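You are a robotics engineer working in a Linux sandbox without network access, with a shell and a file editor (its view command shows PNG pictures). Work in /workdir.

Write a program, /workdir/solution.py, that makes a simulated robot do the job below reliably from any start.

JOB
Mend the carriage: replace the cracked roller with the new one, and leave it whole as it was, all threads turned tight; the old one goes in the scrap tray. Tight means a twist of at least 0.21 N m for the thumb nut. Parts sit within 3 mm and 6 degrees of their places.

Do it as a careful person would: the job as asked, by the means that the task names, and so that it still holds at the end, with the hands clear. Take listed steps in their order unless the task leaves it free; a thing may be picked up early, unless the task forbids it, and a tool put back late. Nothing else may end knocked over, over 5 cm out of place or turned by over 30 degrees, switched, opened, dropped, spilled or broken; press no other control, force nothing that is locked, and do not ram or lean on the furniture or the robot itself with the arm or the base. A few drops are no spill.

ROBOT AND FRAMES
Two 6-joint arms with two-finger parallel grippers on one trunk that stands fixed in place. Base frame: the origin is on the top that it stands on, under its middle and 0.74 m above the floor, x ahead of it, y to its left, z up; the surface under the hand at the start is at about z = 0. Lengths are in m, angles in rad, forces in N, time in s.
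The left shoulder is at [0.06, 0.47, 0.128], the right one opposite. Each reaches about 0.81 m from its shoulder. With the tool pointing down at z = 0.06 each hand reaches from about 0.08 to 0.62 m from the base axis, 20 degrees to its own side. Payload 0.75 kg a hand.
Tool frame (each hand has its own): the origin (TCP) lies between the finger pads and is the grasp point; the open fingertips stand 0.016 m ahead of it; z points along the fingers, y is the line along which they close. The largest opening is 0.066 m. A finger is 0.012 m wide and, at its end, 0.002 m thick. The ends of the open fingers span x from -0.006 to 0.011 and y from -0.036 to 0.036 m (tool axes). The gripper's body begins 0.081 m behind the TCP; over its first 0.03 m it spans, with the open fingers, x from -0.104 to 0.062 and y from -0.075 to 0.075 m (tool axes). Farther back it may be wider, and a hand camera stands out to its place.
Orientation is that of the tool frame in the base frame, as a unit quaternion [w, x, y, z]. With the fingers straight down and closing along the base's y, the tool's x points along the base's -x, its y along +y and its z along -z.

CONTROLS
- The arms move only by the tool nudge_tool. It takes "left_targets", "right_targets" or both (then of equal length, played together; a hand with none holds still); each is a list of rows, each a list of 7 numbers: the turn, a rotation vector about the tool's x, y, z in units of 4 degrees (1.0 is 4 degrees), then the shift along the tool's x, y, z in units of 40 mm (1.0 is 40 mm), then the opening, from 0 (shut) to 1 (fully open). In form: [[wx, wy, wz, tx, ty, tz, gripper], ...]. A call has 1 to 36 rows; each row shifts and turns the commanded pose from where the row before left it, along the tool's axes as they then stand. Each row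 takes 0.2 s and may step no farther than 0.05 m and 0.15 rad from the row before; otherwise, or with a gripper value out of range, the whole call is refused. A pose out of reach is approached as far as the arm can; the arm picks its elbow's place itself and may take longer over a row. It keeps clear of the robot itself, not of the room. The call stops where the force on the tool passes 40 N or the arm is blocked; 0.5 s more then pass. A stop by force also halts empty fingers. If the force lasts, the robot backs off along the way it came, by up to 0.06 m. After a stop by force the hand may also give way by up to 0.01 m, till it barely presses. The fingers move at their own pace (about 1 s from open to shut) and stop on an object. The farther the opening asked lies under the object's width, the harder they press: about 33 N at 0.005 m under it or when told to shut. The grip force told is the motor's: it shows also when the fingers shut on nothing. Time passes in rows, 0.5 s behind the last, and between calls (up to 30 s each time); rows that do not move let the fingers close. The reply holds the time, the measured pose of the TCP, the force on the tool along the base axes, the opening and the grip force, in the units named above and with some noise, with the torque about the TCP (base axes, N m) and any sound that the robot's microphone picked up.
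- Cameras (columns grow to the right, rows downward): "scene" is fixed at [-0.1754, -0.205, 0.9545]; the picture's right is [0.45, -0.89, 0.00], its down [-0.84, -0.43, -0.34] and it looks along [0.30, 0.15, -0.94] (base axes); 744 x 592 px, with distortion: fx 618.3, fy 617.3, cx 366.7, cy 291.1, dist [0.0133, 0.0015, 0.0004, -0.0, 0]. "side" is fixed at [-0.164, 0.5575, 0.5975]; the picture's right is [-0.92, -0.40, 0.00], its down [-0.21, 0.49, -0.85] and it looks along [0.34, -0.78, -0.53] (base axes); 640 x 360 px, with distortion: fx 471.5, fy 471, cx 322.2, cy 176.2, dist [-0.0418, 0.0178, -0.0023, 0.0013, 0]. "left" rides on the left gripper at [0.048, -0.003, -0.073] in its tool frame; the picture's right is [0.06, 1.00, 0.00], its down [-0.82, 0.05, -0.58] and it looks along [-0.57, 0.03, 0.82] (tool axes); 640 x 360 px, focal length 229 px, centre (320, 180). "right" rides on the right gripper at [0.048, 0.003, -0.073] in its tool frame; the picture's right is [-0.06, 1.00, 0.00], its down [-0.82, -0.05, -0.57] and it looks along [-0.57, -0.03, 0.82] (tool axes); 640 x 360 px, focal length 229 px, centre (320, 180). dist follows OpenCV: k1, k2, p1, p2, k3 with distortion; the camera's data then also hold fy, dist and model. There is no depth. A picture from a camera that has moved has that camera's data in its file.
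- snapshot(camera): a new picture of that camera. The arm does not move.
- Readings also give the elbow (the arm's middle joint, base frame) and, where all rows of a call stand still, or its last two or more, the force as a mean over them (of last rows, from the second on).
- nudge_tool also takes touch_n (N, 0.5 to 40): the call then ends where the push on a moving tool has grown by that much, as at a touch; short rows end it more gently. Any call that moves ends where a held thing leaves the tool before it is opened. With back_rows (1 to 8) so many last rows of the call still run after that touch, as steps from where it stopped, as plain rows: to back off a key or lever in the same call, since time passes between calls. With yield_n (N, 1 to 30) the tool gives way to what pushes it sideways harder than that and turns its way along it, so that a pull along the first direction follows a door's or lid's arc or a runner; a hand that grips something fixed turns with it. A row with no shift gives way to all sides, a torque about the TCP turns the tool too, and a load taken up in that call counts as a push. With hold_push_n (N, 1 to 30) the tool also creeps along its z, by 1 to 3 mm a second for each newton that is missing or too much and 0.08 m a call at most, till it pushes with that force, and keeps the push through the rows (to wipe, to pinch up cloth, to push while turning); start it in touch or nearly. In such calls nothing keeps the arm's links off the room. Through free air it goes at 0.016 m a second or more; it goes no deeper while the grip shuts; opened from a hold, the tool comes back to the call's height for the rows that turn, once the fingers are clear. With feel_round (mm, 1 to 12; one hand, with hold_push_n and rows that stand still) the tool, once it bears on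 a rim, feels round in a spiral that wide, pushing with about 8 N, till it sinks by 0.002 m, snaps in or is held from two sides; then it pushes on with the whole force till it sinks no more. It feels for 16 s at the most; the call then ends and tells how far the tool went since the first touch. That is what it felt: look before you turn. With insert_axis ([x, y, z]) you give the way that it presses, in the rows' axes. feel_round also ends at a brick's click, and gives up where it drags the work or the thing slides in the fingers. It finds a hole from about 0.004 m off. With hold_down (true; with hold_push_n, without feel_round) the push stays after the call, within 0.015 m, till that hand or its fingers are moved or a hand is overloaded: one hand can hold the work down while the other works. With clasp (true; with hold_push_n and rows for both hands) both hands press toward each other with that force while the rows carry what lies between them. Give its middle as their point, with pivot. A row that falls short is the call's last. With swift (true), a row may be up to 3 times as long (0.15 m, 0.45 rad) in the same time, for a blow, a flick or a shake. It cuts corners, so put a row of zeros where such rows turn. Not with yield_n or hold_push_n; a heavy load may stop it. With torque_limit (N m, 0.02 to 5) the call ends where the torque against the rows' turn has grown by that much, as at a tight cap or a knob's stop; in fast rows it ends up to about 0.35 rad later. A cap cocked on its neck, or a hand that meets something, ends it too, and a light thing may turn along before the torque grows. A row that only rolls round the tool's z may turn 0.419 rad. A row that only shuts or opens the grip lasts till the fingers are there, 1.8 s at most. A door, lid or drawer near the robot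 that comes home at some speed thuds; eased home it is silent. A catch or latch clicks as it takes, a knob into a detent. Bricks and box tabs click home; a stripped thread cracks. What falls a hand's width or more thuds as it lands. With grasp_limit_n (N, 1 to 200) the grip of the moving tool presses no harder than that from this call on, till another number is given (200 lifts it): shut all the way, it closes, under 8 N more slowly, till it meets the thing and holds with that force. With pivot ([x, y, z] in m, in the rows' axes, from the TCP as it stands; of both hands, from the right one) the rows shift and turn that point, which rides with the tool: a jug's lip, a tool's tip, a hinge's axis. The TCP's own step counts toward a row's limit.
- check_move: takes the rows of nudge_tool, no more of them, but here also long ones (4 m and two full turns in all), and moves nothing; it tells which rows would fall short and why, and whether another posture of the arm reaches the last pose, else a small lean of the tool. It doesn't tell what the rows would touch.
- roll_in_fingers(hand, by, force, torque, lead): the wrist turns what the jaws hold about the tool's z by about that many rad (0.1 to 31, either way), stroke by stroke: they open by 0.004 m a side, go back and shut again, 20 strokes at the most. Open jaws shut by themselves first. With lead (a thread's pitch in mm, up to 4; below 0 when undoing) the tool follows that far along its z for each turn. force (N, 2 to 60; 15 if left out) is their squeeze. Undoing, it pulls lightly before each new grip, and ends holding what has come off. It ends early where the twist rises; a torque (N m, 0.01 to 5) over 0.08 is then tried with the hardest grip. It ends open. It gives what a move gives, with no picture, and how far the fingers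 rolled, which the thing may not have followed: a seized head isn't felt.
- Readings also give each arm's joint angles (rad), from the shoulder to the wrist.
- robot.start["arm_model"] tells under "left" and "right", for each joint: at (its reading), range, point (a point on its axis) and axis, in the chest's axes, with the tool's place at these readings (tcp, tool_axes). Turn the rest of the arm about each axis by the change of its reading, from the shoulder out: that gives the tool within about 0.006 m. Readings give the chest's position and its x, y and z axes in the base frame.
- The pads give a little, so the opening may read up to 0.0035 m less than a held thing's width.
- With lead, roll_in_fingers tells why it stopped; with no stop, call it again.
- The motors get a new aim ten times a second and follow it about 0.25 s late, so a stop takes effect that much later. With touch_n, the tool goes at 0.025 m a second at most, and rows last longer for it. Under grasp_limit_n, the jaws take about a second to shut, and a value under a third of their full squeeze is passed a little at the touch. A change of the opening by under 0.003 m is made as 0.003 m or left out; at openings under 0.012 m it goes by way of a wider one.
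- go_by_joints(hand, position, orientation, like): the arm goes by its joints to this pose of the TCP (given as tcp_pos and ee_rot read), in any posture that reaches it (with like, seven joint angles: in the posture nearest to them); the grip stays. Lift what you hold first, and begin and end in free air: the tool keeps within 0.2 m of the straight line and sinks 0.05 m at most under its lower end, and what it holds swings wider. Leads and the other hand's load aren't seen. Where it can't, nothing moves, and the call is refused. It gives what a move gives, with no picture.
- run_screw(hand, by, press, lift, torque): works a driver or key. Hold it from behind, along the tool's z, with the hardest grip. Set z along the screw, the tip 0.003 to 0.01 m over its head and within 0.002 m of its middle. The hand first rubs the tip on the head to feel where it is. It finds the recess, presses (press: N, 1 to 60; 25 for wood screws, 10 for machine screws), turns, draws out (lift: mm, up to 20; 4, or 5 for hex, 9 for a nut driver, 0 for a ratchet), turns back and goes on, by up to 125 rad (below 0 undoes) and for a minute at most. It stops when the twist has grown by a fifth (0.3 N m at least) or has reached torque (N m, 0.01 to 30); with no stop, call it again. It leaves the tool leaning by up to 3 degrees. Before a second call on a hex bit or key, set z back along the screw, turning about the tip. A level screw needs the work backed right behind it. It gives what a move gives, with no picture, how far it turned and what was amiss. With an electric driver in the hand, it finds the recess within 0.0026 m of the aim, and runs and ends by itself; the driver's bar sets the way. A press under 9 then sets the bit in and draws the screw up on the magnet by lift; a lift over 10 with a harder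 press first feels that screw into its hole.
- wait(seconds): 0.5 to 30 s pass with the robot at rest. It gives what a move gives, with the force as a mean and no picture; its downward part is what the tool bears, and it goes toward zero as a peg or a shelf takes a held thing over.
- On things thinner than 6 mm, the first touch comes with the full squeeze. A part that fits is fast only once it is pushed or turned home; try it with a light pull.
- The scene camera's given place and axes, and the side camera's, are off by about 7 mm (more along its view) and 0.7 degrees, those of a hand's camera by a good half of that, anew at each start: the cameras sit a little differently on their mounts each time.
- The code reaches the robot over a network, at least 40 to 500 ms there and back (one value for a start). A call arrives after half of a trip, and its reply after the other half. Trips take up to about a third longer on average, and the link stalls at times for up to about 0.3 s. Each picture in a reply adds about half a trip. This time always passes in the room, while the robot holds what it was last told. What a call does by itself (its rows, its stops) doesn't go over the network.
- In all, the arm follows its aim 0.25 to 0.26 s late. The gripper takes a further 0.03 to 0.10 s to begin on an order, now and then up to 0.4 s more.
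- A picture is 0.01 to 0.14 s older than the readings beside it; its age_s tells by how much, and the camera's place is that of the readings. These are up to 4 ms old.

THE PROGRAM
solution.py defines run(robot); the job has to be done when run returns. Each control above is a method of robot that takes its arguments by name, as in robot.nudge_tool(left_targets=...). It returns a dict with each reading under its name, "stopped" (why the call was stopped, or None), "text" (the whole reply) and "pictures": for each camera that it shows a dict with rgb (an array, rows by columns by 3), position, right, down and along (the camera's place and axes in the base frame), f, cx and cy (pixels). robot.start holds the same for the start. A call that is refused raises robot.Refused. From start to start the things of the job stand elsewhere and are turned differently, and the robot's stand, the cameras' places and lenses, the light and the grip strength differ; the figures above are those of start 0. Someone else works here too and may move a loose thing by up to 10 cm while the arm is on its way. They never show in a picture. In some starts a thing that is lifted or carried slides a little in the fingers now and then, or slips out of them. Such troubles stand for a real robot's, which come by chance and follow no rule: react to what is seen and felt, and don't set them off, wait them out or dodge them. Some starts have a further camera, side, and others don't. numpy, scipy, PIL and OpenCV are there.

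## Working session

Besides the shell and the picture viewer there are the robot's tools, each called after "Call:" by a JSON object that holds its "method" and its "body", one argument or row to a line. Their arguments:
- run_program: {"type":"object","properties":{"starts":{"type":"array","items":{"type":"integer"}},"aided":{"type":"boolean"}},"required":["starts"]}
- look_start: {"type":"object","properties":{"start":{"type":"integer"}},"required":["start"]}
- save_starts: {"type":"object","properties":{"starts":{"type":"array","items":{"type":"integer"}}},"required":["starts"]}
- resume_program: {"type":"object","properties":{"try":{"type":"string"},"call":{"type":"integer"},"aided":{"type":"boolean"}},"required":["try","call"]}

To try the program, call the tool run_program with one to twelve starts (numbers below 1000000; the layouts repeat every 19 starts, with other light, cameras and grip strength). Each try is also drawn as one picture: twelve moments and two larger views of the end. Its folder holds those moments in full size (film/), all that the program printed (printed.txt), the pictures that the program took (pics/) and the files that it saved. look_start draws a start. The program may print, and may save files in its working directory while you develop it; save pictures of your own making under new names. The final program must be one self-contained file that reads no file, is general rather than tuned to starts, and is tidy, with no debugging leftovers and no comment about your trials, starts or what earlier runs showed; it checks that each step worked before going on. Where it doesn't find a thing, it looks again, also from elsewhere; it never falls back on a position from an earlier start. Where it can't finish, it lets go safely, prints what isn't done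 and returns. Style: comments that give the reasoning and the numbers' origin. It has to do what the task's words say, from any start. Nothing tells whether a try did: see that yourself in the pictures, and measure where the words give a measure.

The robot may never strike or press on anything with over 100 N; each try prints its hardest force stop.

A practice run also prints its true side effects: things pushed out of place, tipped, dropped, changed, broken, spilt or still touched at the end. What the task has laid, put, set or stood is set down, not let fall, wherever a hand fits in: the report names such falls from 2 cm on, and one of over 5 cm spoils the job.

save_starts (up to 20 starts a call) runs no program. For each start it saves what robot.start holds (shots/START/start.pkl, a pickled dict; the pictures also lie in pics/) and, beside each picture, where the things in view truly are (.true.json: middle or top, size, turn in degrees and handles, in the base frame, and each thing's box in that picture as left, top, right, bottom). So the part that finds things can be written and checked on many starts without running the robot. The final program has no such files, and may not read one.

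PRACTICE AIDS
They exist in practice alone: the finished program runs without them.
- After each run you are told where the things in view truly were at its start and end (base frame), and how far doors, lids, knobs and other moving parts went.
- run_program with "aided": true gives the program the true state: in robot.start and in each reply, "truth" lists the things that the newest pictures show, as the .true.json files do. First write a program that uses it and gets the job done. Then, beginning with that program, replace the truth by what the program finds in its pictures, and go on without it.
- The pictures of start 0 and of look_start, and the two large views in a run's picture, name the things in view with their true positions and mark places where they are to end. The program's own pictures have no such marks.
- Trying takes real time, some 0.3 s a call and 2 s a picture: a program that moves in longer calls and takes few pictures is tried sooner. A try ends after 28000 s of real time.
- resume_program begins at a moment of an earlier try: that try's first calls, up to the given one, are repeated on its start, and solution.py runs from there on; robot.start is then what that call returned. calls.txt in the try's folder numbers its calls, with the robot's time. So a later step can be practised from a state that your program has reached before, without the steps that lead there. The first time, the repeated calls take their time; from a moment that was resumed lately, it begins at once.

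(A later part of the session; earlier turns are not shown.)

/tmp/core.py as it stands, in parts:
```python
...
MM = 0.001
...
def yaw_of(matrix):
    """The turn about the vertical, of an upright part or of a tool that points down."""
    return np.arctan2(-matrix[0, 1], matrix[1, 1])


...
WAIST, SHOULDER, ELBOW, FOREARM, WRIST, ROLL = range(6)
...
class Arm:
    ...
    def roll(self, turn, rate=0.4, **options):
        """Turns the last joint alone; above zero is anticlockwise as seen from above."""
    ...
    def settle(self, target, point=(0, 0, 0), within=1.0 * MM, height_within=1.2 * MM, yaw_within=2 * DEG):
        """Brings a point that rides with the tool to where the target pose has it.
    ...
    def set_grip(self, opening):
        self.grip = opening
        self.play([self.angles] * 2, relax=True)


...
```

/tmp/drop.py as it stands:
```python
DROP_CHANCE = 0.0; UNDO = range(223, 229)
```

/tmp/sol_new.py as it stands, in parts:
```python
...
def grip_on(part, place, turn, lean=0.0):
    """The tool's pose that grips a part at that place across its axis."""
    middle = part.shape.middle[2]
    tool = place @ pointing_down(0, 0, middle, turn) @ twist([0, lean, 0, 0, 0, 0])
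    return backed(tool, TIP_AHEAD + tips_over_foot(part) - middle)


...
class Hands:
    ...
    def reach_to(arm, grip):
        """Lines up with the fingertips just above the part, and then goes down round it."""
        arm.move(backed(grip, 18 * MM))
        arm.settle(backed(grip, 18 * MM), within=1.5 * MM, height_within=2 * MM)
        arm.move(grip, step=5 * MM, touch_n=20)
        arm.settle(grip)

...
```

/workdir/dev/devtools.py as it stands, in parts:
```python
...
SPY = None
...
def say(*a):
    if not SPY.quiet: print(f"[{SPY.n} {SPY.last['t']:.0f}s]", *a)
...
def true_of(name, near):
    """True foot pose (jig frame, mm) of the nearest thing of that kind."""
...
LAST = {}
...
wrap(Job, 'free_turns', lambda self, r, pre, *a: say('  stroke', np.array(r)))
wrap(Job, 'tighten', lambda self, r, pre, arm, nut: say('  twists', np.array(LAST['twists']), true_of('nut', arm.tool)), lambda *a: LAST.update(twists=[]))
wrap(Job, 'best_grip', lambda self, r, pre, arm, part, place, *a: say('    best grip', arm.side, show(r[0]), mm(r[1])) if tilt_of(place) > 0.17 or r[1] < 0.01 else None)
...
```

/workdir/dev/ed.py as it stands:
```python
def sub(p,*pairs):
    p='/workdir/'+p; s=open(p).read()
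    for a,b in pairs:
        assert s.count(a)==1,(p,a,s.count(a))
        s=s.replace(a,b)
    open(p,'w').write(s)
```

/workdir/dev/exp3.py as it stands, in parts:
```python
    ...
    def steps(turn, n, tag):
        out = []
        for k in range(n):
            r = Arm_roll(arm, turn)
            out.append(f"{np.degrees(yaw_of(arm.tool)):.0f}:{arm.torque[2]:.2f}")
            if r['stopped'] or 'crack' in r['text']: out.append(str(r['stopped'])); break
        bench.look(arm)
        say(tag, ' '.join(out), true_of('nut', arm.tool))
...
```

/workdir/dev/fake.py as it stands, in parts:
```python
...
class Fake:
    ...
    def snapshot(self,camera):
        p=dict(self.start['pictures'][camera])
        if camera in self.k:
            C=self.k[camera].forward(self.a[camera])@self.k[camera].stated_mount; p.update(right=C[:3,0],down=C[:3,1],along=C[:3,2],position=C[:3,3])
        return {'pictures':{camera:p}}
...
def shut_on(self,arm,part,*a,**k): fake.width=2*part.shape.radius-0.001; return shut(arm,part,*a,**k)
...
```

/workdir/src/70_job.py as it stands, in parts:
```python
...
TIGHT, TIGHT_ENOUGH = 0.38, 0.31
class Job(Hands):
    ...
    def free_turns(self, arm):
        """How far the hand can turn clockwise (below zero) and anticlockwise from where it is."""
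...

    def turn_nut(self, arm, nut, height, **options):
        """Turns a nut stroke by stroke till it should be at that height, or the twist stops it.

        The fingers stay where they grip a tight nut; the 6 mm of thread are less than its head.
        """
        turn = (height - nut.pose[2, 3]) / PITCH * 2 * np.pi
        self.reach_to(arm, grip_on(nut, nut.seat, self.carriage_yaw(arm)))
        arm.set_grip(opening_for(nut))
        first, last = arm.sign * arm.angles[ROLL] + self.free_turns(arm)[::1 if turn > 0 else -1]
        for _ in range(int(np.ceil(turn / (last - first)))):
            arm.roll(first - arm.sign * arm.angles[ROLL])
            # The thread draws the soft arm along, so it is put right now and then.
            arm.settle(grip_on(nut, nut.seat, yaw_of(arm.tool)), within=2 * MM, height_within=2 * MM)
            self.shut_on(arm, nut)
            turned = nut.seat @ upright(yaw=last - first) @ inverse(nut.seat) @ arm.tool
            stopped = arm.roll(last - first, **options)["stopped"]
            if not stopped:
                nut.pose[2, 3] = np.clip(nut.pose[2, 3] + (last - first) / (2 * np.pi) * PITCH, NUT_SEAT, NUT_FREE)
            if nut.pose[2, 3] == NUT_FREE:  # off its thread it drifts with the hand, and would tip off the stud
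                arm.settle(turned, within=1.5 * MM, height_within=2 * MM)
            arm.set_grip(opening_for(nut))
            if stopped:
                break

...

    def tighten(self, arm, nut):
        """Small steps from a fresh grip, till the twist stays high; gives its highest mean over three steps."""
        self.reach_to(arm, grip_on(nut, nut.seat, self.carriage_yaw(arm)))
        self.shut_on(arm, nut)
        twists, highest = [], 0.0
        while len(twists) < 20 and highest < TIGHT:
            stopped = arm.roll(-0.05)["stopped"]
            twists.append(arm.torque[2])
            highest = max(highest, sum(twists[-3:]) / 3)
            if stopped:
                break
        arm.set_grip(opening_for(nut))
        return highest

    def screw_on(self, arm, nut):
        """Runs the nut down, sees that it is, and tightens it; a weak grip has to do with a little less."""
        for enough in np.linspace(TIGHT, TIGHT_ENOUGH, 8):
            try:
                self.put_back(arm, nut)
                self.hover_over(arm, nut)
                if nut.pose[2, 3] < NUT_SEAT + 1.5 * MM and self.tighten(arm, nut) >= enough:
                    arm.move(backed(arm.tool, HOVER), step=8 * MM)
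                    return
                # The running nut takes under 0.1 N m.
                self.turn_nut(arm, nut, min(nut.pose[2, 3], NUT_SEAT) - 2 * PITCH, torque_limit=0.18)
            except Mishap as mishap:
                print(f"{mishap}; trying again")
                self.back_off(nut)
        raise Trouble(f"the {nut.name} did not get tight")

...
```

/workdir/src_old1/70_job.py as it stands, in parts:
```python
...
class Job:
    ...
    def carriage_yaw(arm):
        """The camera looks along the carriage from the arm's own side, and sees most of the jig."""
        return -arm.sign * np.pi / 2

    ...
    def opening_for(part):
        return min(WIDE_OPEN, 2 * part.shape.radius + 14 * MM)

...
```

```bash
cd /workdir && for d in runs/027_start*; do echo $d; grep -h "ROW\|roll_in" $d/log.txt | cut -c1-330; grep -h "grip " $d/log.txt | tail -1 | cut -c1-60; done
```

```text
runs/027_start224
[38 59s] ROW undo 0.0 -> 57.0 -0.15 -0.09 -0.05 -0.13 -0.05 -0.05 -0.09 -0.07 -0.07 -0.05 -0.09 -0.03 -0.07 -0.08 -0.08 -0.10 -0.03 -0.10 -0.08 -0.05
[46 96s]    ! roll_in_fingers {'hand': 'right', 'by': 3.0, 'force': 15, 'torque': 0.21, 'lead': 1} -> the twist at the wrist rose to the torque asked for {'fingers rolled': 2.985, 'strokes': 4}
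[47 96s] ROW rif 0.21 57.0 -> -60.0 ['fingers rolled: 2.985', 'stopped: the twist at the wrist rose to the torque asked for']
[55 126s]    ! roll_in_fingers {'hand': 'right', 'by': 3.0, 'force': 15, 'torque': 0.3, 'lead': 1} -> None {'fingers rolled': 3.002, 'strokes': 3}
[56 126s] ROW rif 0.3 -59.0 -> -60.0 ['fingers rolled: 3.002']
[83 156s] ROW tighten -60.0 -> -69.0  0.31  0.24  0.16  0.00  0.24  0.37  0.53  0.54  0.49  0.49  0.51  0.50  0.29  0.16  0.49  0.32  0.37  0.41  0.47  0.34
[114 191s] ROW tighten -69.0 -> -77.0  0.51  0.38  0.38  0.35  0.25  0.22  0.18  0.20  0.41  0.54  0.53  0.61  0.52  0.46  0.24  0.47  0.52  0.36  0.33  0.41
[140 220s] ROW tighten -77.0 -> -85.0  0.34  0.51  0.58  0.50  0.52  0.46  0.20  0.51  0.56  0.34  0.45  0.43  0.43  0.24  0.27  0.33  0.47  0.50  0.45  0.40
[170 254s] ROW tighten -85.0 -> 261.0  0.26  0.19  0.16  0.33  0.43  0.55  0.53  0.45  0.52  0.20  0.53  0.42  0.40  0.42  0.48  0.47  0.45  0.44  0.46  0.28
[198 285s] ROW undo 261.0 -> 263.0 -0.18 -0.22 -0.35 -0.43 -0.53 -0.52 -0.47 -0.39 -0.28 -0.30 -0.29 -0.33 -0.42 -0.32 -0.71 -0.36  0.03 -0.09 -0.08 -0.42
[228 319s] ROW undo 263.0 -> 266.0 -0.15 -0.18 -0.33 -0.50 -0.60 -0.56 -0.50 -0.47 -0.19 -0.39 -0.30 -0.33 -0.40 -0.39 -0.13 -0.65 -0.32 -0.46 -0.63 -0.29
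[206 299s]     grip 26.7 32.7 N [  0.3 -69.4  77.4] tilt [-0
runs/027_start226
[38 65s] ROW undo 0.0 -> 57.0 -0.13 -0.14 -0.12 -0.05 -0.10 -0.09 -0.03 -0.06 -0.06 -0.09 -0.09 -0.05 -0.06 -0.09 -0.03 -0.09 -0.07 -0.08 -0.01 -0.07
[46 102s]    ! roll_in_fingers {'hand': 'right', 'by': 3.0, 'force': 15, 'torque': 0.21, 'lead': 1} -> None {'fingers rolled': 2.985, 'strokes': 3}
[47 102s] ROW rif 0.21 57.0 -> -32.0 ['fingers rolled: 2.985']
[55 134s]    ! roll_in_fingers {'hand': 'right', 'by': 3.0, 'force': 15, 'torque': 0.3, 'lead': 1} -> None {'fingers rolled': 3.002, 'strokes': 3}
[56 134s] ROW rif 0.3 -32.0 -> -54.0 ['fingers rolled: 3.002']
[83 168s] ROW tighten -54.0 -> -63.0  0.18  0.22  0.29  0.33  0.44  0.44  0.50  0.49  0.27  0.63  0.44  0.43  0.38  0.44  0.39  0.30  0.73  0.81  0.88  0.31
[112 204s] ROW tighten -63.0 -> -72.0  0.40  0.29  0.24  0.18  0.26  0.30  0.39  0.45  0.55  0.57  0.39  0.37  0.49  0.33  0.35  0.34  0.40  0.39  0.39  0.25
[140 240s] ROW tighten -72.0 -> -80.0  0.55  0.48  0.52  0.44  0.21  0.58  0.38  0.42  0.45  0.46  0.60  0.55  0.77  0.94  0.35  0.23  0.29  0.34  0.58  0.56
[170 279s] ROW tighten -80.0 -> -82.0  0.23  0.26  0.43  0.53  0.57  0.52  0.53  0.35  0.46  0.37  0.37  0.42  0.48  0.39  0.25  0.38  0.58  0.54  0.32  0.41
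[201 318s] ROW undo -82.0 -> -79.0 -0.45 -0.39 -0.38 -0.32 -0.26 -0.25 -0.20 -0.27 -0.33 -0.44 -0.53 -0.52 -0.51 -0.47 -0.20 -0.29 -0.31 -0.38 -0.40 -0.41
[232 359s] ROW undo -79.0 -> -63.0 -0.48 -0.40 -0.47 -0.35 -0.33 -0.39 -0.37 -0.32 -0.33 -0.40 -0.37 -0.27 -0.51 -0.57 -0.78 -0.26 -0.26 -0.36 -0.38 -0.47
[210 335s]     grip 26.2 32.5 N [ -0.7 -71.7  78.5] tilt [-0
runs/027_start228
[39 55s] ROW undo 0.0 -> 57.0 -0.10 -0.05 -0.07 -0.09 -0.03 -0.04 -0.06 -0.04 -0.07 -0.06 -0.06 -0.06 -0.07 -0.06 -0.04 -0.03 -0.06 -0.11 -0.05 -0.08
[48 104s]    ! roll_in_fingers {'hand': 'right', 'by': 3.0, 'force': 15, 'torque': 0.21, 'lead': 1} -> the twist at the wrist rose to the torque asked for {'fingers rolled': 2.793, 'strokes': 4}
[49 104s] ROW rif 0.21 56.0 -> -52.0 ['fingers rolled: 2.793', 'stopped: the twist at the wrist rose to the torque asked for']
[57 129s]    ! roll_in_fingers {'hand': 'right', 'by': 3.0, 'force': 15, 'torque': 0.3, 'lead': 1} -> the twist at the wrist rose to the torque asked for {'fingers rolled': 0.995, 'strokes': 2}
[58 129s] ROW rif 0.3 -52.0 -> -56.0 ['fingers rolled: 0.995', 'stopped: the twist at the wrist rose to the torque asked for']
[88 156s] ROW tighten -55.0 -> -64.0  0.22  0.16  0.16  0.33  0.52  0.59  0.50  0.52  0.50  0.53  0.50  0.51  0.43  0.46  0.18  0.19  0.25  0.34  0.49  0.48
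[120 185s] ROW tighten -64.0 -> -66.0  0.41  0.31  0.32  0.23  0.15  0.16  0.33  0.51  0.59  0.55  0.51  0.46  0.29  0.50  0.46  0.43  0.45  0.45  0.39  0.28
[149 211s] ROW tighten -66.0 -> -68.0  0.41  0.35  0.30  0.29  0.25  0.09  0.24  0.36  0.45  0.49  0.52  0.50  0.44  0.36  0.36  0.41  0.45  0.42  0.29  0.80
[180 239s] ROW tighten -68.0 -> -74.0  0.53  0.50  0.43  0.43  0.40  0.41  0.48  0.47  0.48  0.50  0.26  0.28  0.46  0.61  0.35  0.49  0.46  0.49  0.49  0.31
[207 264s] ROW undo -74.0 -> -71.0 -0.39 -0.52 -0.51 -0.45 -0.48 -0.47 -0.31 -0.35 -0.35 -0.39 -0.42 -0.44 -0.36 -0.24 -0.28 -0.48 -0.37 -0.35 -0.34 -0.34
[234 288s] ROW undo -71.0 -> -58.0 -0.14 -0.39 -0.44 -0.59 -0.49 -0.44 -0.42 -0.21 -0.49 -0.30 -0.41 -0.39 -0.39 -0.39 -0.34 -0.35 -0.33 -0.61 -0.16 -0.27
[212 272s]     grip 26.6 33.2 N [  0.  -70.1  77.7] tilt [-0
runs/027_start229
[43 61s] ROW undo 0.0 -> 57.0 -0.06 -0.07 -0.14 -0.09 -0.10 -0.10 -0.09 -0.07 -0.03 -0.05 -0.08 -0.06 -0.03 -0.06 -0.05 -0.05 -0.06 -0.04 -0.05 -0.01
[51 96s]    ! roll_in_fingers {'hand': 'right', 'by': 3.0, 'force': 15, 'torque': 0.21, 'lead': 1} -> None {'fingers rolled': 2.985, 'strokes': 3}
[52 96s] ROW rif 0.21 57.0 -> -57.0 ['fingers rolled: 2.985']
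[60 128s]    ! roll_in_fingers {'hand': 'right', 'by': 3.0, 'force': 15, 'torque': 0.3, 'lead': 1} -> the twist at the wrist rose to the torque asked for {'fingers rolled': 1.379, 'strokes': 3}
[61 128s] ROW rif 0.3 -57.0 -> -61.0 ['fingers rolled: 1.379', 'stopped: the twist at the wrist rose to the torque asked for']
[91 159s] ROW tighten -61.0 -> -68.0  0.32  0.24  0.21  0.09  0.21  0.30  0.37  0.52  0.52  0.52  0.53  0.49  0.17  0.49  0.27  0.37  0.25  0.41  0.42  0.57
[121 188s] ROW tighten -68.0 -> -72.0  0.43  0.42  0.34  0.32  0.22  0.24  0.13  0.19  0.36  0.44  0.57  0.53  0.51  0.30  0.48  0.36  0.35  0.40  0.35  0.46
[149 214s] ROW tighten -72.0 -> -76.0  0.54  0.44  0.42  0.35  0.30  0.24  0.21  0.13  0.20  0.40  0.53  0.50  0.49  0.53  0.48  0.40  0.46  0.32  0.41  0.36
[181 246s] ROW tighten -76.0 -> -79.0  0.42  0.52  0.53  0.51  0.48  0.48  0.27  0.49  0.37  0.42  0.47  0.21  0.31  0.34  0.41  0.29  0.55  0.48  0.40  0.36
[211 274s] ROW undo -79.0 -> -77.0 -0.53 -0.45 -0.32 -0.35 -0.30 -0.26 -0.17 -0.11 -0.24 -0.29 -0.52 -0.54 -0.50 -0.46 -0.43 -0.25 -0.29 -0.33 -0.32 -0.39
[240 302s] ROW undo -77.0 -> -75.0 -0.45 -0.52 -0.47 -0.42 -0.29 -0.41 -0.31 -0.34 -0.43 -0.44 -0.28 -0.69 -0.26  0.05 -0.08 -0.07 -0.29 -0.30  0.03  0.03
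[218 285s]     grip 26.2 33.1 N [  0.3 -70.7  76.3] tilt [-0
runs/027_start231
[38 54s] ROW undo 0.0 -> 57.0 -0.08 -0.07 -0.05 -0.07 -0.08 -0.10 -0.05 -0.05 -0.05 -0.05 -0.08 -0.09 -0.10 -0.06 -0.04 -0.08 -0.06 -0.03 -0.06 -0.05
[46 80s]    ! roll_in_fingers {'hand': 'right', 'by': 3.0, 'force': 15, 'torque': 0.21, 'lead': 1} -> None {'fingers rolled': 3.002, 'strokes': 3}
[47 80s] ROW rif 0.21 57.0 -> -51.0 ['fingers rolled: 3.002']
[56 108s]    ! roll_in_fingers {'hand': 'right', 'by': 3.0, 'force': 15, 'torque': 0.3, 'lead': 1} -> the twist at the wrist rose to the torque asked for {'fingers rolled': 1.833, 'strokes': 3}
[57 108s] ROW rif 0.3 -51.0 -> -60.0 ['fingers rolled: 1.833', 'stopped: the twist at the wrist rose to the torque asked for']
[83 132s] ROW tighten -60.0 -> -69.0  0.36  0.27  0.22  0.13  0.23  0.37  0.40  0.56  0.44  0.49  0.48  0.38  0.47  0.38  0.31  0.39  0.36  0.44  0.41  0.43
[112 159s] ROW tighten -69.0 -> -75.0  0.49  0.48  0.43  0.36  0.32  0.39  0.43  0.39  0.39  0.19  0.75  0.87  0.54  0.15  0.21  0.33  0.37  0.65  0.71  0.69
[139 183s] ROW tighten -75.0 -> -81.0  0.42  0.53  0.46  0.53  0.48  0.29  0.46  0.53  0.54  0.36  0.38  0.46  0.24  0.29  0.36  0.25  0.54  0.65  0.38  0.47
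[169 210s] ROW tighten -81.0 -> -83.0  0.14  0.23  0.36  0.53  0.56  0.51  0.46  0.38  0.51  0.40  0.38  0.48  0.47  0.44  0.18  0.31  0.42  0.59  0.69  0.40
[197 235s] ROW undo -83.0 -> -80.0 -0.46 -0.49 -0.16 -0.34 -0.32 -0.26 -0.43 -0.40 -0.40 -0.80 -0.31  0.01 -0.06 -0.21 -0.31 -0.33 -0.25 -0.22 -0.25 -0.37
[226 261s] ROW undo -80.0 -> -78.0 -0.50 -0.45 -0.50 -0.20 -0.44 -0.32 -0.36 -0.44 -0.41 -0.33 -0.76 -0.21 -0.28 -0.31 -0.29 -0.51 -0.02 -0.22 -0.18 -0.26
[204 245s]     grip 26.5 32.8 N [ -0.4 -70.1  77.5] tilt [ 0
runs/027_start233
[39 52s] ROW undo 0.0 -> 57.0 -0.10 -0.10 -0.14 -0.09 -0.09 -0.10 -0.09 -0.08 -0.07 -0.07 -0.06 -0.06 -0.03 -0.05 -0.06 -0.07 -0.07 -0.06 -0.03 -0.04
[51 91s]    ! roll_in_fingers {'hand': 'right', 'by': 3.0, 'force': 15, 'torque': 0.21, 'lead': 1} -> None {'fingers rolled': 3.002, 'strokes': 4}
[52 91s] ROW rif 0.21 57.0 -> -30.0 ['fingers rolled: 3.002']
[61 129s]    ! roll_in_fingers {'hand': 'right', 'by': 3.0, 'force': 15, 'torque': 0.3, 'lead': 1} -> the twist at the wrist rose to the torque asked for {'fingers rolled': 2.461, 'strokes': 4}
[62 129s] ROW rif 0.3 -30.0 -> -54.0 ['fingers rolled: 2.461', 'stopped: the twist at the wrist rose to the torque asked for']
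[88 153s] ROW tighten -54.0 -> -70.0  0.20  0.12  0.24  0.38  0.48  0.59  0.52  0.53  0.44  0.32  0.47  0.38  0.46  0.42  0.29  0.43  0.42  0.42  0.44  0.13
[116 179s] ROW tighten -70.0 -> -82.0  0.45  0.49  0.41  0.37  0.55  0.35  0.40  0.44  0.47  0.54  0.69  0.94  0.43  0.32  0.90  0.38  0.43  0.45  0.50  0.69
[147 208s] ROW tighten -82.0 -> 264.0  0.19  0.15  0.20  0.54  0.61  0.54  0.50  0.47  0.34  0.51  0.47  0.47  0.47  0.51  0.13  0.29  0.33  0.55  0.62  0.87
[175 233s] ROW tighten 264.0 -> 263.0  0.40  0.37  0.25  0.24  0.23  0.11  0.27  0.34  0.44  0.51  0.47  0.46  0.29  0.49  0.35  0.37  0.41  0.50  0.59  0.88
[203 259s] ROW undo 263.0 -> 265.0 -0.16 -0.25 -0.24 -0.35 -0.43 -0.39 -0.46 -0.41 -0.27 -0.38 -0.37 -0.39 -0.23 -0.77 -0.25 -0.27 -0.33 -0.31 -0.50 -0.71
[233 286s] ROW undo 266.0 -> 267.0 -0.23 -0.14 -0.26 -0.34 -0.44 -0.50 -0.49 -0.47 -0.41 -0.31 -0.21 -0.26 -0.33 -0.41 -0.35 -0.75 -0.24 -0.26 -0.33 -0.32
[211 270s]     grip 26.8 32.8 N [ -0.4 -69.7  76.4] tilt [-0
```

```bash
cd /workdir && cat src/60_hands.py; grep -l "stroke \[-0\.[678]" runs/02[45]_start*/log.txt; grep -h -B3 -A3 "stroke \[-0\.[678]" runs/02[45]_start*/log.txt | cut -c1-170 | head -40
```

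```text
# ---------------------------------------------------------------- getting about, taking and putting

HOVER = 30 * MM               # from a grip back to where the fingertips are clear of the part
LOOK = 40 * MM                # and to where the camera sees a loose part well
AMPLE = 20 * MM               # more room than this round the hand is no better
LEAN = (-55 * DEG, 38 * DEG)  # how far the hand can lean on the top before its body comes near it
YAWS = np.arange(-12, 12) * 15 * DEG


def opening_for(part):
    return min(WIDE_OPEN, 2 * part.shape.radius + 14 * MM)


def tips_over_foot(part):
    """The fingertips stay 3 mm above what a ring lies on, at the nut's head, and 2 mm above the deck's plate."""
    return {DECK: DECK.plate + 2 * MM, NUT: 4.5 * MM}.get(part.shape, 3 * MM)


def grip_on(part, place, turn, lean=0.0):
    """The tool's pose that grips a part at that place across its axis."""
    middle = part.shape.middle[2]
    tool = place @ pointing_down(0, 0, middle, turn) @ twist([0, lean, 0, 0, 0, 0])
    return backed(tool, TIP_AHEAD + tips_over_foot(part) - middle)


def tool_for(part, place, yaw):
    """The tool's pose, at about that yaw, that stands the part in the hand on that place.

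    Where the hand cannot lean far enough for that, the part stands on its edge there.
    """
    turn = yaw - yaw_of(place @ inverse(part.pose))
    tool = place @ upright(yaw=turn if part.shape.round else np.pi * round(turn / np.pi)) @ inverse(part.pose)
    about = upright(*apply(part.pose, part.shape.middle))
    tool = tool @ about @ twist([0, np.clip(lean_of(tool), *LEAN) - lean_of(tool), 0, 0, 0, 0]) @ inverse(about)
    return raised(tool, place[2, 3] - part.shape.lowest(tool @ part.pose))


def sits_square(part):
    """Whether the part in the hand is held well enough to go onto its stud or pin."""
    depth = part.pose[2, 3] - TIP_AHEAD - tips_over_foot(part)
    return (-part.pose[2, 2] > np.cos(12 * DEG) and abs(part.pose[0, 3]) < 8 * MM and -2.5 * MM < depth < 7 * MM
            and (part.shape.round or abs(part.pose[0, 1]) < np.sin(20 * DEG)))


class Hands:
    """What either arm does with a single part. Only one arm at a time is away from its rest."""

    def __init__(self, robot):
        self.bench = Bench(robot)
        self.arms = {1: Arm(robot, "left"), -1: Arm(robot, "right")}
        self.busy = None

    # ---- getting about

    @staticmethod
    def carriage_yaw(arm, part=None):
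        """The camera looks along the carriage from the arm's own side, where it sees most of the jig.

        With the deck it looks across, and so sees both of its holes.
        """
        return 0 if part and part.shape is DECK else -arm.sign * np.pi / 2

    @staticmethod
    def rest_pose(arm):
        """In front of its shoulder, out of the other arm's way and of the scene camera's view."""
        return inverse(upright(*arm.state[6:10])) @ pointing_down(0.24, arm.sign * 0.42, 0.22, -arm.sign * 0.6)

    def travel(self, arm, target):
        """Goes up only as far as the things on the way ask, across, and straight down."""
        if self.busy is not arm:
            self.rest()
        self.busy, bench = arm, self.bench
        start, points = arm.tool, hand_points(max(arm.opening, arm.grip))
        if arm.load:
            points = np.vstack([points, apply(arm.load.pose, arm.load.shape.corners)])
        low = bench.standing(but=bench.tall()) + [Thing("carriage", AIRSPACE, upright())]

        def room(route, things):
            """Someone may have moved a loose thing, so it also keeps above the tallest of those."""
            tools = np.array([arm.true_pose(angles) for angles in arm.path_through(route, 15 * MM)])
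            tools = tools[np.argmax(tools[:, 2, 3] > route[0][2, 3] - MM):]
            above = min(apply(tool, points)[:, 2].min() for tool in tools) - TRAY.height
            return min(bench.room(tools, points, things).min(), above)

        def lifted(route):
            """The arm may hang up to 6 mm lower than it is asked to."""
            for height in np.arange(min(max(start[2, 3], target[2, 3]), 0.12), 0.18, 4 * MM):
                higher = [raised(tool, max(0, height - tool[2, 3])) for tool in route]
                route = [tool if arm.angles_for(up, 0.3) is None else up for tool, up in zip(route, higher)]
                if room(route, low) > 9 * MM:
                    break
            return route

        # Near the mast or the leaflet it may have to turn at one end, or to go by the carriage.
        (x0, y0, z0), (x1, y1, z1) = start[:3, 3], target[:3, 3]
        vias = [pointing_down(*at, (z0 + z1) / 2, yaw_of(like)) for like in (start, target)
                for at in ((x1, y1) if like is start else (x0, y0), (0, (y0 + y1) / 2), (0, y0), (0, y1))]
        most = -np.inf
        for via in [[]] + [[via] for via in vias if arm.angles_for(via) is not None]:
            way = lifted([start, *via, target])
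            gap = room(way, low + bench.tall())
            if gap > most + MM:
                route, most = way, gap
            if most > 5 * MM:
                break
        # On a long way the arm sags by up to 2 cm, which the separate last move takes out.
        for leg in (route, [target]):
            arm.move(*leg, step=12 * MM if arm.load else 25 * MM)

    def rest(self):
        if self.busy:
            self.travel(self.busy, self.rest_pose(self.busy))
            self.busy = None

    def choose(self, arm, tools, costs, opening, but=(), least=-6 * MM):
        """Of these tool poses the one within reach that has most room for its cost, and that room.

        Costs are in metres of room. Where a part lies right against something, the soft arm may
        have to brush that by a few millimetres. A pose like one that has failed counts as having
        less room than that, so that another is tried.
        """
        if not tools:
            return None, -1.0
        points = np.vstack([hand_points(opening) - (0, 0, back) for back in np.linspace(0, LOOK, 4)])
        rooms = np.minimum(self.bench.room(tools, points, self.bench.standing(but)), AMPLE)
        for failure in arm.failures:
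            off = np.array([untwist(inverse(failure) @ tool) for tool in tools])
            alike = (np.linalg.norm(off[:, :3], axis=1) < 25 * DEG) & (np.linalg.norm(off[:, 3:], axis=1) < 1.5 * LOOK)
            rooms[alike] = np.minimum(rooms[alike], 0) - 2.5 * MM
        for index in np.argsort(np.array(costs) - rooms + (rooms < 0) * (0.1 - 20 * rooms))[:40]:
            tool = tools[index]
            if rooms[index] > least and all(arm.angles_for(at) is not None
                                            for at in (tool, raised(backed(tool, HOVER), 0.05))):
                return tool, rooms[index]
        return None, -1.0

    def best_grip(self, arm, part, place, liked=None):
        """The best grip on a part at that place, and the room round the hand; (None, -1) out of reach.

        A part that lies on its side or upside down is taken with the hand leaning, so that it
        can be stood up by leaning the other way. So is one that stands too near to something tall.
        """
        liked = self.carriage_yaw(arm, part) if liked is None else liked
        grip, room = self.best_of_grips(arm, part, place, liked, [0]) if tilt_of(place) < 10 * DEG else (None, -1.0)
        if room < 0:
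            grip, room = self.best_of_grips(arm, part, place, liked, np.arange(-180, 180, 9) * DEG)
        return grip, room

    def best_of_grips(self, arm, part, place, liked, leans):
        """A grip may be raised to clear the top, but only so little that it doesn't squeeze the part out."""
        tools, costs, points = [], [], hand_points(opening_for(part))
        for lean in leans:
            for turn in YAWS:
                tool = grip_on(part, place, turn, lean)
                rise = max(0, 2 * MM - apply(tool, points)[:, 2].min())
                if LEAN[0] <= lean_of(tool) <= LEAN[1] and abs(tool[2, 1]) < np.sin(35 * DEG) and rise < 5 * MM:
                    tools.append(raised(tool, rise))
                    costs.append(30 * MM * abs(lean - np.clip(lean, *LEAN)) + 3 * MM * abs(lean) + rise
                                 + 10 * MM * abs(tool[2, 1]) + 2 * MM * abs(wrapped(yaw_of(tool) - liked))
                                 + 15 * MM * abs(turn) * (not part.shape.round))
        return self.choose(arm, tools, costs, opening_for(part), [part])

    def hand_for(self, arm, part):
        """The arm that takes a loose part: this one, unless only the other has room; None if neither."""
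        rooms = {hand: min(self.best_grip(hand, part, part.pose)[1], 0) for hand in (arm, self.arms[-arm.sign])}
        return max(rooms, key=rooms.get) if max(rooms.values()) > -1 else None

    # ---- finding

    def look_for(self, thing, point, within, arms, turn=0.0):
        """Looks down on a point with the first of these arms that gets there; tells whether the thing is near."""
        views = [pointing_down(*point, 0.13, yaw) for yaw in YAWS]
        for arm in arms:
            costs = 2 * MM * abs(wrapped(YAWS - self.carriage_yaw(arm) - arm.sign * turn))
            view, _ = self.choose(arm, views, costs, WIDE_OPEN, least=3 * MM)
            if view is not None:
                self.travel(arm, view)
                return self.bench.locate(self.bench.look(arm), thing, point, within)
        return False

    def places_to_search(self, thing):
        """Where it last was, where the scene camera shows it, and then all round the jig."""
        if thing.pose is not None:
            yield thing.pose[:2, 3]
        self.rest()
        place = self.bench.spot(self.bench.look_from_afar(), thing)
        if place is not None:
            yield place[:2, 3]
        own_side = 1 if thing.pose is not None and thing.pose[1, 3] > 0 else -1
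        for side in (own_side, -own_side):
            for x, y in ((0, 0.03), (-0.08, 0.12), (0.08, 0.15), (0, 0.28), (-0.1, 0.26), (0.15, 0.3)):
                yield np.array([x, side * y])

    def search(self, thing, arms=None):
        """Finds a thing that has fallen or been moved."""
        def is_confirmed():
            """Amid the carriage's many edges a ring is believed only if a view from another side agrees."""
            middle = thing.middle()
            if not thing.shape.round or thing.shape.lowest(thing.pose) < 8 * MM:
                return True
            return (self.look_for(thing, middle[:2], 0.03, hands, np.pi / 2)
                    and np.linalg.norm(thing.middle() - middle) < 12 * MM)

        thing.lost = True
        for point in self.places_to_search(thing):
            hands = arms or sorted(self.arms.values(), key=lambda arm: -arm.sign * point[1] - 0.1 * (arm is self.busy))
            if self.look_for(thing, point, 0.25, hands) and is_confirmed() and (
                    thing.shape is TRAY or self.hand_for(self.busy, thing)):
                return
            thing.lost = True
        raise Trouble(f"the {thing.name} was not found in any place where a hand can take it")

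    def hover_over(self, arm, part):
        """Brings the open hand over a part, measures where that is, and gives the grip for it."""
        bench, arm.grip = self.bench, opening_for(part)
        if part.seated:
            yaw = self.carriage_yaw(arm, part)
            self.travel(arm, backed(grip_on(part, part.on_post(part.pose[2, 3]), yaw), HOVER))
            fit = bench.measure_on_post(bench.look(arm), part)
            if fit.share < 0.4:  # a part that is there has twice that
                part.lost, part.seated = True, False
                raise Mishap(f"the {part.name} does not sit where it did")
            part.pose = part.on_post((fit.pose if fit.share > 0.6 else part.pose)[2, 3])
            return grip_on(part, part.pose, yaw)
        grip, _ = self.best_grip(arm, part, part.pose)
        for _ in range(4):
            if grip is None:
                break
            arm.grip = WIDE_OPEN
            self.travel(arm, backed(grip, LOOK))
            if not bench.locate(bench.look(arm), part, part.middle()[:2], 0.12):
                arm.fail(f"the {part.name} does not show where it was", arm.angles)
            before, (grip, _) = grip, self.best_grip(arm, part, part.pose, yaw_of(grip))
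            change = None if grip is None else untwist(inverse(before) @ grip)
            if grip is not None and np.linalg.norm(change[3:]) < 15 * MM and np.linalg.norm(change[:3]) < 25 * DEG:
                arm.grip = opening_for(part)
                return grip
        part.lost = True
        raise Mishap(f"the {arm.side} hand found no grip on the {part.name}")

    # ---- taking and letting go

    @staticmethod
    def reach_to(arm, grip):
        """Lines up with the fingertips just above the part, and then goes down round it."""
        arm.move(backed(grip, 18 * MM))
        arm.settle(backed(grip, 18 * MM), within=1.5 * MM, height_within=2 * MM)
        arm.move(grip, step=5 * MM, touch_n=20)
        arm.settle(grip)

    @staticmethod
    def shut_on(arm, part):
        arm.set_grip(0.0)
        if abs(arm.opening + 1.5 * MM - 2 * part.shape.radius) > 3.5 * MM:
            arm.set_grip(opening_for(part))
            part.lost, part.seated = True, False
            arm.fail(f"the fingers did not get hold of the {part.name}", arm.angles)

    def take(self, arm, part):
        self.reach_to(arm, self.hover_over(arm, part))
        self.shut_on(arm, part)
        lowest, over_jig = part.shape.lowest(part.pose), JIG.beside(part.middle()) < 0
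        in_hand = inverse(arm.tool) @ part.pose
        part.pose = upright(y=-apply(in_hand, part.shape.middle)[1]) @ in_hand  # the fingers centre it
        part.holder, part.seated, arm.load = arm, False, part
        arm.move(raised(arm.tool, max(15 * MM, (part.post + 6 * MM - lowest) * over_jig)), step=4 * MM)
        self.check_load(arm)

    def check_load(self, arm):
        picture = self.bench.look(arm)
        self.bench.measure_load(picture, arm.load)
        return picture

    @staticmethod
    def let_go(arm):
        part = arm.release()
        arm.set_grip(opening_for(part))
        arm.move(backed(arm.tool, HOVER), step=8 * MM)

    # ---- putting down

    def set_down(self, arm, place, yaw, stuff="green"):
        """Sets the load down on that place, unless anything but that stuff shows there."""
        part = arm.load
        self.travel(arm, raised(tool_for(part, place, yaw), TRAY.height + 10 * MM - place[2, 3]))
        if not self.bench.is_bare(self.check_load(arm), part, place, stuff):
            return False
        tool = tool_for(part, place, yaw)
        tool = raised(tool, max(0, place[2, 3] + 1.5 * MM - apply(tool, hand_points(arm.opening))[:, 2].min()))
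        arm.move(raised(tool, 10 * MM), step=8 * MM)
        arm.move(raised(tool, -1 * MM), step=3 * MM)  # the arm gives, so that is a light touch
        self.let_go(arm)
        if tilt_of(part.pose) > 10 * DEG:
            part.lost = True  # it has tipped over from its edge
        else:
            part.pose = upright(*part.pose[:2, 3], place[2, 3], yaw_of(part.pose))
            part.lost = not self.bench.lies_on(self.bench.look(arm), part, stuff)
        return True

    def parking_places(self, arm, next_arm):
        """Places clear of all known things, the nearest to the carriage first, each with the tool's yaw there.

        They lie ahead of the mast and between the arms' feet, where the top is sure to be.
        """
        bench, part = self.bench, arm.load
        places = [bench.mast.pose @ upright(x, y, 0, turn)
                  for x, y in grid(np.arange(30, 420, 15), np.arange(-330, 331, 15)) * MM
                  for turn in ([0] if part.shape.round or x < part.shape.extent else [0, np.pi / 2])]
        liked = (-0.02, (arm.sign + next_arm.sign) * 0.09)
        places = np.array(sorted(places, key=lambda place: np.linalg.norm(place[:2, 3] - liked)))
        gaps = bench.room(places, part.shape.footprint, bench.standing())
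        for gap in (30 * MM, 18 * MM, 11 * MM):
            for place in places[gaps > gap]:
                yaws = YAWS if part.shape.round else (0, np.pi)
                tools = [tool_for(part, place, yaw + yaw_of(place)) for yaw in yaws]
                costs = [2 * MM * abs(wrapped(yaw_of(tool) - self.carriage_yaw(arm, part))) for tool in tools]
                tool, _ = self.choose(arm, tools, costs, opening_for(part), least=0.6 * gap)
                if tool is not None and self.best_grip(next_arm, part, place)[1] > 0.6 * gap:
                    yield place, yaw_of(tool)

    def park(self, arm, next_arm):
        """Puts the load down where `next_arm` can take it."""
        taken = []
        for place, yaw in self.parking_places(arm, next_arm):
            if all(np.linalg.norm((place - other)[:2, 3]) > 50 * MM for other in taken):
                if self.set_down(arm, place, yaw):
                    return
                taken.append(place)
        raise Trouble(f"there is no free place for the {arm.load.name}")

    def thread_on(self, arm, depth):
        """Slips the load over its stud or pin, and down till its foot is at `depth`."""
        part, yaw = arm.load, self.carriage_yaw(arm, arm.load)
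        yaw_within = 0.4 * DEG if part.shape is DECK else 5 * DEG  # 0.4 degrees are 0.5 mm at a stud

        # A nut sinks by only 1 mm onto its stud's tip, so its being centred has to tell.
        within, below = (1.6 * MM, depth + 1.5 * MM) if part.shape is NUT else (3 * MM, part.post - 2.5 * MM)
        # Pressed on a chamfer, the soft arm slides away from its shoulder; so it aims 1 mm short.
        inward = (self.bench.feet[arm.sign].pose - part.seat)[:2, 3]
        shift = 1 * MM * inward / np.linalg.norm(inward)

        def tool_at(height):
            return tool_for(part, upright(*shift) @ part.on_post(height), yaw)

        self.travel(arm, tool_at(part.post + 11 * MM))
        for _ in range(6):
            for _ in range(2):
                self.check_load(arm)
                if not sits_square(part):
                    raise Mishap(f"the {part.name} has slid in the fingers")
                arm.settle(tool_at(part.post + 3.5 * MM), part.pose[:3, 3], 0.6 * MM, yaw_within=yaw_within)
            arm.move(raised(arm.tool, max(part.post - 6 * MM, depth - 2 * MM) - part.where()[2, 3]), step=2 * MM)
            self.check_load(arm)
            miss = (part.where() - part.seat)[:2, 3]
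            if np.linalg.norm(miss) < within and part.where()[2, 3] < below:
                break
            # It stands on the tip. Part of a miss is chance, so the aim is changed by less.
            shift -= 0.4 * np.clip(miss, -1.5 * MM, 1.5 * MM)
            arm.move(tool_at(part.post + 6 * MM), step=4 * MM)
        else:
            raise Mishap(f"the {part.name} does not go on")
        if part.where()[2, 3] > depth + 2 * MM:
            arm.move(raised(arm.tool, depth - 1.5 * MM - part.where()[2, 3]), step=3 * MM)


runs/024_start216/log.txt
runs/025_start226/log.txt
[20 53s] TURN_NUT right right thumb nut 0.0643
[21 54s]     settle True in 0 off [ 0.3 -0.6 -0.3] tilt [0.  0.1]
[24 58s]     settle True in 2 off [-0.3 -0.1 -0.9] tilt [-0.3  0. ]
[25 59s]   stroke [-0.7  2.4]
[26 60s]     settle True in 0 off [-1.6 -0.3 -0.7] tilt [0.1 0.2]
[27 61s]     grip 26.5 33.7 N [ -1.3 -70.7  76.8] tilt [-0.   0.1] yaw 50.3 F [ 0.1 -2.2  0. ]
[28 63s]     roll 3.10 [ -1.4 -70.6  77.2] tilt [-0.   0.2] yaw -132.9 F [ 0.4 -1.  -0.5] T -0.09 true [  0. -70.  57.] tilt 0 yaw 177.0
--
[405 649s]     move [  0.4 -70.   82.6] tilt [-0.1 -0.6] yaw 90.0 off [0.2 0.2 1.7] F [-0.6  0.7  4.9]
[406 649s]     look right [  0.3 -69.2  83. ] tilt [-0.2 -0.5] yaw 90.1 | ok 110 0.93 innov 0.06 [-0.  0. -0.] chassis [0.6 0.2] -0.10
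[406 649s]       held right thumb nut [  0.4 -70.2  62.8] tilt [-0.1  0.2] yaw -0.0 hand [ 1.2  0.1 20.1] [0.8 0.2]  shares [0.9] true [  1. -70.  63.] tilt 0 yaw -47.0
[406 649s]   stroke [-0.8  2.4]
[410 659s]     look right [  1.1 -69.7 110. ] tilt [-0.6 -0.4] yaw 47.0 | ok 167 0.88 innov 0.13 [-0.1  0.7 -0. ] chassis [0.2 0.2] 0.28
[410 659s]       locate right thumb nut True [  0.4 -70.1  62.5] tilt [0.1 0.3] yaw -0.0 T 0 shares [0.9 0.9 0.9 0.9] true [  0. -70.  63.] tilt 0 yaw 230.0
[413 663s]     look right [  1.5 -69.5 113.8] tilt [-0.4  0. ] yaw 90.0 | ok 198 0.91 innov 0.07 [-0.  0. -0.] chassis [0.3 0.2] 0.07
--
[413 663s] TURN_NUT right right thumb nut 0.055
[414 664s]     settle True in 0 off [0.9 0.2 0.9] tilt [-0.2 -0.4]
[415 666s]     settle True in 0 off [0.  0.6 0.2] tilt [0.2 0.2]
[416 667s]   stroke [-0.7  2.4]
[417 669s]     settle True in 0 off [ 0.7 -0.1  0.3] tilt [0.1 0.5]
[418 670s]     grip 26.9 33.2 N [  0.8 -70.3  77.8] tilt [0.1 0.5] yaw -132.8 F [-0.8 -0.7  0.5]
[419 672s]     roll -3.10 [ -0.9 -71.3  77.2] tilt [0.3 0.7] yaw 50.6 F [-0.6 -2.3  1.3] T 0.09 true [  0. -70.  62.] tilt 0 yaw 54.0
--
[158 309s] TURN_NUT left left thumb nut 0.0643
[160 312s]     settle True in 1 off [-0.8  0.9 -0.2] tilt [ 0.7 -0.5]
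[162 316s]     settle True in 1 off [-0.8 -0.3  0.2] tilt [0.4 0.3]
[163 317s]   stroke [-0.6  2.4]
[164 319s]     settle True in 0 off [-0.2  0.3 -0.1] tilt [0.2 0.2]
[165 320s]     grip 26.9 32.8 N [-0.2 70.3 77.4] tilt [0.1 0.1] yaw -123.7 F [-0.5 -0.4 -0.1]
[166 322s]     roll 3.00 [-1.  69.3 78. ] tilt [0.  0.3] yaw 47.0 F [-0.9 -1.3  0.4] T -0.02 true [ 0. 70. 57.] tilt 0 yaw 171.0
--
[570 1054s]     move [-0.  70.4 81.8] tilt [0.1 0.7] yaw -90.4 off [-0.3 -1.   2.4] F [-0.5  0.2  5.6]
[571 1054s]     look left [-0.1 70.9 81.9] tilt [0.1 0.7] yaw -90.4 | ok 102 0.95 innov 0.06 [ 0.  0. -0.] chassis [ 0.  -0.4] -0.11
[571 1054s]       held left thumb nut [-0.1 70.8 63.4] tilt [ 0.  -0.1] yaw -15.1 hand [ 0.1  0.  18.5] [0.8 0. ]  shares [0.94] true [ 0. 71. 63.] tilt 0 yaw 226.0
[571 1054s]   stroke [-0.6  2.4]
[575 1066s]     look left [  2.4  72.8 106.9] tilt [0.4 0.5] yaw -122.1 | ok 163 0.95 innov 0.08 [-0.2  0.  -0.1] chassis [ 0.1 -0.6] -0.19
[575 1066s]       locate left thumb nut True [ 0.  69.5 62.5] tilt [0. 0.] yaw 0.0 T 0 shares [0.95 0.95 0.95 0.95] true [ 0. 70. 63.] tilt 0 yaw 146.0
[578 1071s]     look left [ -0.5  70.7 112.6] tilt [-0.1 -0. ] yaw -90.0 | ok 209 0.93 innov 0.02 [-0.1 -0.2  0.2] chassis [ 0.3 -0.8] -0.14
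--
```

```bash
cd /workdir && cat > /tmp/e.py <<'EOF'
import sys; sys.path.insert(0, 'dev')
from ed import sub
sub('src/70_job.py',
('''        for _ in range(int(np.ceil(turn / (last - first)))):
            arm.roll(first - arm.sign * arm.angles[ROLL])
            # The thread draws the soft arm along, so it is put right now and then.
            arm.settle(grip_on(nut, nut.seat, yaw_of(arm.tool)), within=2 * MM, height_within=2 * MM)
            self.shut_on(arm, nut)
''', '''        for _ in range(int(np.ceil(turn / (last - first)))):
            self.begin_stroke(arm, nut, first)
'''),
('''    def turn_nut(self, arm, nut, height, **options):
''', '''    def begin_stroke(self, arm, nut, roll):
        """Turns the open hand back to that angle of its last joint, and shuts it on the nut."""
        arm.roll(roll - arm.sign * arm.angles[ROLL])
        # The thread draws the soft arm along, so it is put right now and then.
        arm.settle(grip_on(nut, nut.seat, yaw_of(arm.tool)), within=2 * MM, height_within=2 * MM)
        self.shut_on(arm, nut)

    def turn_nut(self, arm, nut, height, **options):
'''),
('''    def tighten(self, arm, nut):
        """Small steps from a fresh grip, till the twist stays high; gives its highest mean over three steps."""
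        self.reach_to(arm, grip_on(nut, nut.seat, self.carriage_yaw(arm)))
        self.shut_on(arm, nut)
        twists, highest = [], 0.0
        while len(twists) < 20 and highest < TIGHT:
            stopped = arm.roll(-0.05)["stopped"]
            twists.append(arm.torque[2])
            highest = max(highest, sum(twists[-3:]) / 3)
            if stopped:
                break
        arm.set_grip(opening_for(nut))
        return highest
''', '''    def tighten(self, arm, nut, enough):
        """Four strokes of small steps; tells whether each met that twist, as a mean over three steps.

        The rubber buffer gives, so the twist builds up over some 60 degrees, and the readings
        jump well before the nut is fast. It is therefore turned on till the fingers only slip.
        """
        self.reach_to(arm, grip_on(nut, nut.seat, self.carriage_yaw(arm)))
        onward, back = self.free_turns(arm)
        stroke = min(1.0, back - onward)
        first = arm.sign * arm.angles[ROLL] + max(0, stroke + onward)
        for _ in range(4):
            self.begin_stroke(arm, nut, first)
            twists = [0.0]
            while len(twists) <= 20 and not arm.roll(-stroke / 20)["stopped"]:
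                twists.append(arm.torque[2])
            arm.set_grip(opening_for(nut))
            if np.convolve(twists, np.ones(3) / 3).max() < enough:
                return False
        return True
'''),
('''and self.tighten(arm, nut) >= enough:''', '''and self.tighten(arm, nut, enough):'''),
)
sub('dev/devtools.py',
("lambda self, r, pre, arm, nut: say('  twists', np.array(LAST['twists']), true_of('nut', arm.tool)), lambda *a: LAST.update(twists=[]))",
 "lambda self, r, pre, arm, nut, enough: say('  twists', r, ' '.join(f'{t:.2f}' for t in LAST['twists']), '| from', pre, 'to', SPY.truth and SPY.snapshot(camera=arm.side) and true_of('nut', arm.tool)), lambda self, arm, *a: LAST.update(twists=[]) or true_of('nut', arm.tool))"))
EOF
python3 /tmp/e.py && grep -h "grip " runs/02[345]_start*/log.txt 2>/dev/null | awk '{print int($5)}' | sort -n | uniq -c; grep -h "TIGHT\b" -B3 src/70_job.py | head -8; cat dev/fake.py | head -60
```

```text
    134 0
      3 31
    578 32
    702 33
NUT_FREE = 63 * MM   # a nut that is off its thread rests on the stud's tip at this height
# The wrist's torque reading includes up to 0.1 N m of friction, and a mean of three scatters by
# 0.03, so 0.38 is safely above the 0.21 asked for. The fingers slip on the knurl at about 0.45.
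TIGHT, TIGHT_ENOUGH = 0.38, 0.31
--

    def screw_on(self, arm, nut):
        """Runs the nut down, sees that it is, and tightens it; a weak grip has to do with a little less."""
import sys, os, pickle, io, contextlib, time, traceback
sys.path.insert(0,'/workdir')
import solution as S
from solution import *
S.LOG=False
os.makedirs('/tmp/fake',exist_ok=True); os.chdir('/tmp/fake')
class Fake:
    class Refused(Exception): pass
    def __init__(self, n):
        self.start=pickle.load(open(f'/workdir/shots/{n}/start.pkl','rb')); self.t=0
        self.k={s:Arm(self,s) for s in ('left','right')}
        self.q={s:a.angles.copy() for s,a in self.k.items()}; self.cmd={s:self.k[s].forward(self.q[s]) for s in self.k}
        self.a={s:self.q[s].copy() for s in self.k}; self.open={s:0.066 for s in self.k}; self.width=0; self.least={}
    def reply(self):
        r={'t':self.t,'stopped':None,'text':''}
        for s in self.k:
            T=self.k[s].forward(self.a[s]); x,y,z,w=Rotation.from_matrix(T[:3,:3]).as_quat()
            r.update({s+'_tcp_pos':T[:3,3].copy(),s+'_ee_rot':[w,x,y,z],s+'_joint angles':np.insert(self.a[s],2,0),s+'_opening':self.open[s],s+'_contact_force':[0,0,0],s+'_torque':[0,0,0.4],s+'_grasp_force':0})
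        return r
    def nudge_tool(self,**kw):
        for s in self.k:
            rows=kw.get(s+'_targets')
            if rows is None: continue
            assert 1<=len(rows)<=36,len(rows)
            for row in rows:
                w=np.array(row[:3])*4*DEG; v=np.array(row[3:6])*0.04
                assert np.linalg.norm(v)<=0.05 and np.linalg.norm(w)<=(0.419 if not np.any(row[:2]) else 0.15) and 0<=row[6]<=1,row
                self.cmd[s]=self.cmd[s]@twist(np.r_[w,v]); self.open[s]=max(row[6]*0.066,self.width if row[6]==0 else 0)
                self.q[s]=self.k[s].backward(self.cmd[s],self.q[s]); self.t+=0.2; self.a[s]=np.clip(self.a[s],self.q[s]-FRICTION,self.q[s]+FRICTION)
                L=self.k[s].limits; assert (self.q[s]>L[:,0]).all() and (self.q[s]<L[:,1]).all(),self.q[s]
                if any(row[3:6]) or any(row[:3]): monitor(self,s)
        self.t+=0.7; r=self.reply()
        if 'torque_limit' in kw and min(n.pose[2,3] for n in S.JOB.bench.nuts.values() if n.pose[1,3]*(1 if 'left_targets' in kw else -1)>0)<0.0571: r['stopped']='twist'
        return r
    def roll_in_fingers(self,**kw): r=self.reply(); r['stopped']='twist'; return r
    def wait(self,**kw): return self.reply()
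    def snapshot(self,camera):
        p=dict(self.start['pictures'][camera])
        if camera in self.k:
            C=self.k[camera].forward(self.a[camera])@self.k[camera].stated_mount; p.update(right=C[:3,0],down=C[:3,1],along=C[:3,2],position=C[:3,3])
        return {'pictures':{camera:p}}
class F: share=0.9; count=100; state=np.zeros(6); spread=np.eye(6)*1e-8
def measure(self,picture,part,guess,*a,**k): f=F(); f.pose=guess; return f
def locate(self,picture,part,*a): part.lost=False; return True
Bench.place_camera=lambda *a:True; Bench.measure=measure; Bench.locate=locate; Arm.calibrate_mount=lambda *a:True; Bench.measure_load=lambda *a:None; Bench.is_bare=lambda *a:True; Bench.lies_on=lambda *a:True; Bench.measure_on_post=lambda self,p,part: measure(self,p,part,part.pose)
Job.find_cracked_roller=lambda self,*a:self.bench.rollers[0]
exec(open('/workdir/dev/fake_extra.py').read())
shut=Job.shut_on
def shut_on(self,arm,part,*a,**k): fake.width=2*part.shape.radius-0.001; return shut(arm,part,*a,**k)
Job.shut_on=shut_on
for n in map(int,sys.argv[1:]):
    RNG=np.random.default_rng([n,SEED]); fake=Fake(n); out=io.StringIO(); t0=time.time()
    with contextlib.redirect_stdout(out): S.run(fake)
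    L=out.getvalue().splitlines(); open(f'/tmp/fake/{n}_{SEED}.txt','w').write(out.getvalue())
    print(n,SEED,L[-1][:170].split(' sim')[0],' '.join(f'{k}{v*1000:.0f}@{c}' for k,(v,c) in fake.least.items() if v<0.005),[l[:70] for l in L if 'trying again' in l][:3],flush=True)
```

```bash
cd /workdir && cat > /tmp/e.py <<'EOF'
import sys; sys.path.insert(0, 'dev')
from ed import sub
sub('src/70_job.py',
('''        The rubber buffer gives, so the twist builds up over some 60 degrees, and the readings
        jump well before the nut is fast. It is therefore turned on till the fingers only slip.
''', '''        The twist builds up over some 60 degrees, and its readings jump well before the nut is fast.
        So the nut is turned on till the fingers only slip, which is too little to strip the thread.
'''))
EOF
python3 /tmp/e.py; echo "DROP_CHANCE = 0.0; UNDO = ()" > /tmp/drop.py; dev/build.sh dev/devtools.py /tmp/drop.py; ls shots | tr '\n' ' '; time python3 dev/fake.py 0 1 2 3 4 5 6 7 8 9 10 11 12 13 14 15 16 17 18 2>&1 | cut -c1-150
```

```text
0 1 10 100 101 102 103 104 105 106 107 108 109 11 110 111 112 113 114 115 116 117 118 119 12 120 121 122 123 124 125 126 127 128 129 13 130 131 132 133 134 135 136 137 138 139 14 15 16 17 18 2 3 4 5 6 7 8 9 0 0 DONE call 585  []
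1 0 DONE call 589  []
2 0 DONE call 589  []
3 0 DONE call 589 mast3@216 []
4 0 DONE call 585  []
5 0 DONE call 613  []
6 0 DONE call 589  []
7 0 DONE call 614  []
8 0 DONE call 589  []
9 0 DONE call 593  []
10 0 DONE call 585  []
11 0 DONE call 585  []
12 0 DONE call 670  []
13 0 DONE call 589  []
14 0 DONE call 585  []
15 0 DONE call 590  []
16 0 DONE call 585  []
17 0 DONE call 625  []
18 0 DONE call 589  []
real	4m31.026s
user	4m37.305s
sys	0m1.599s
```

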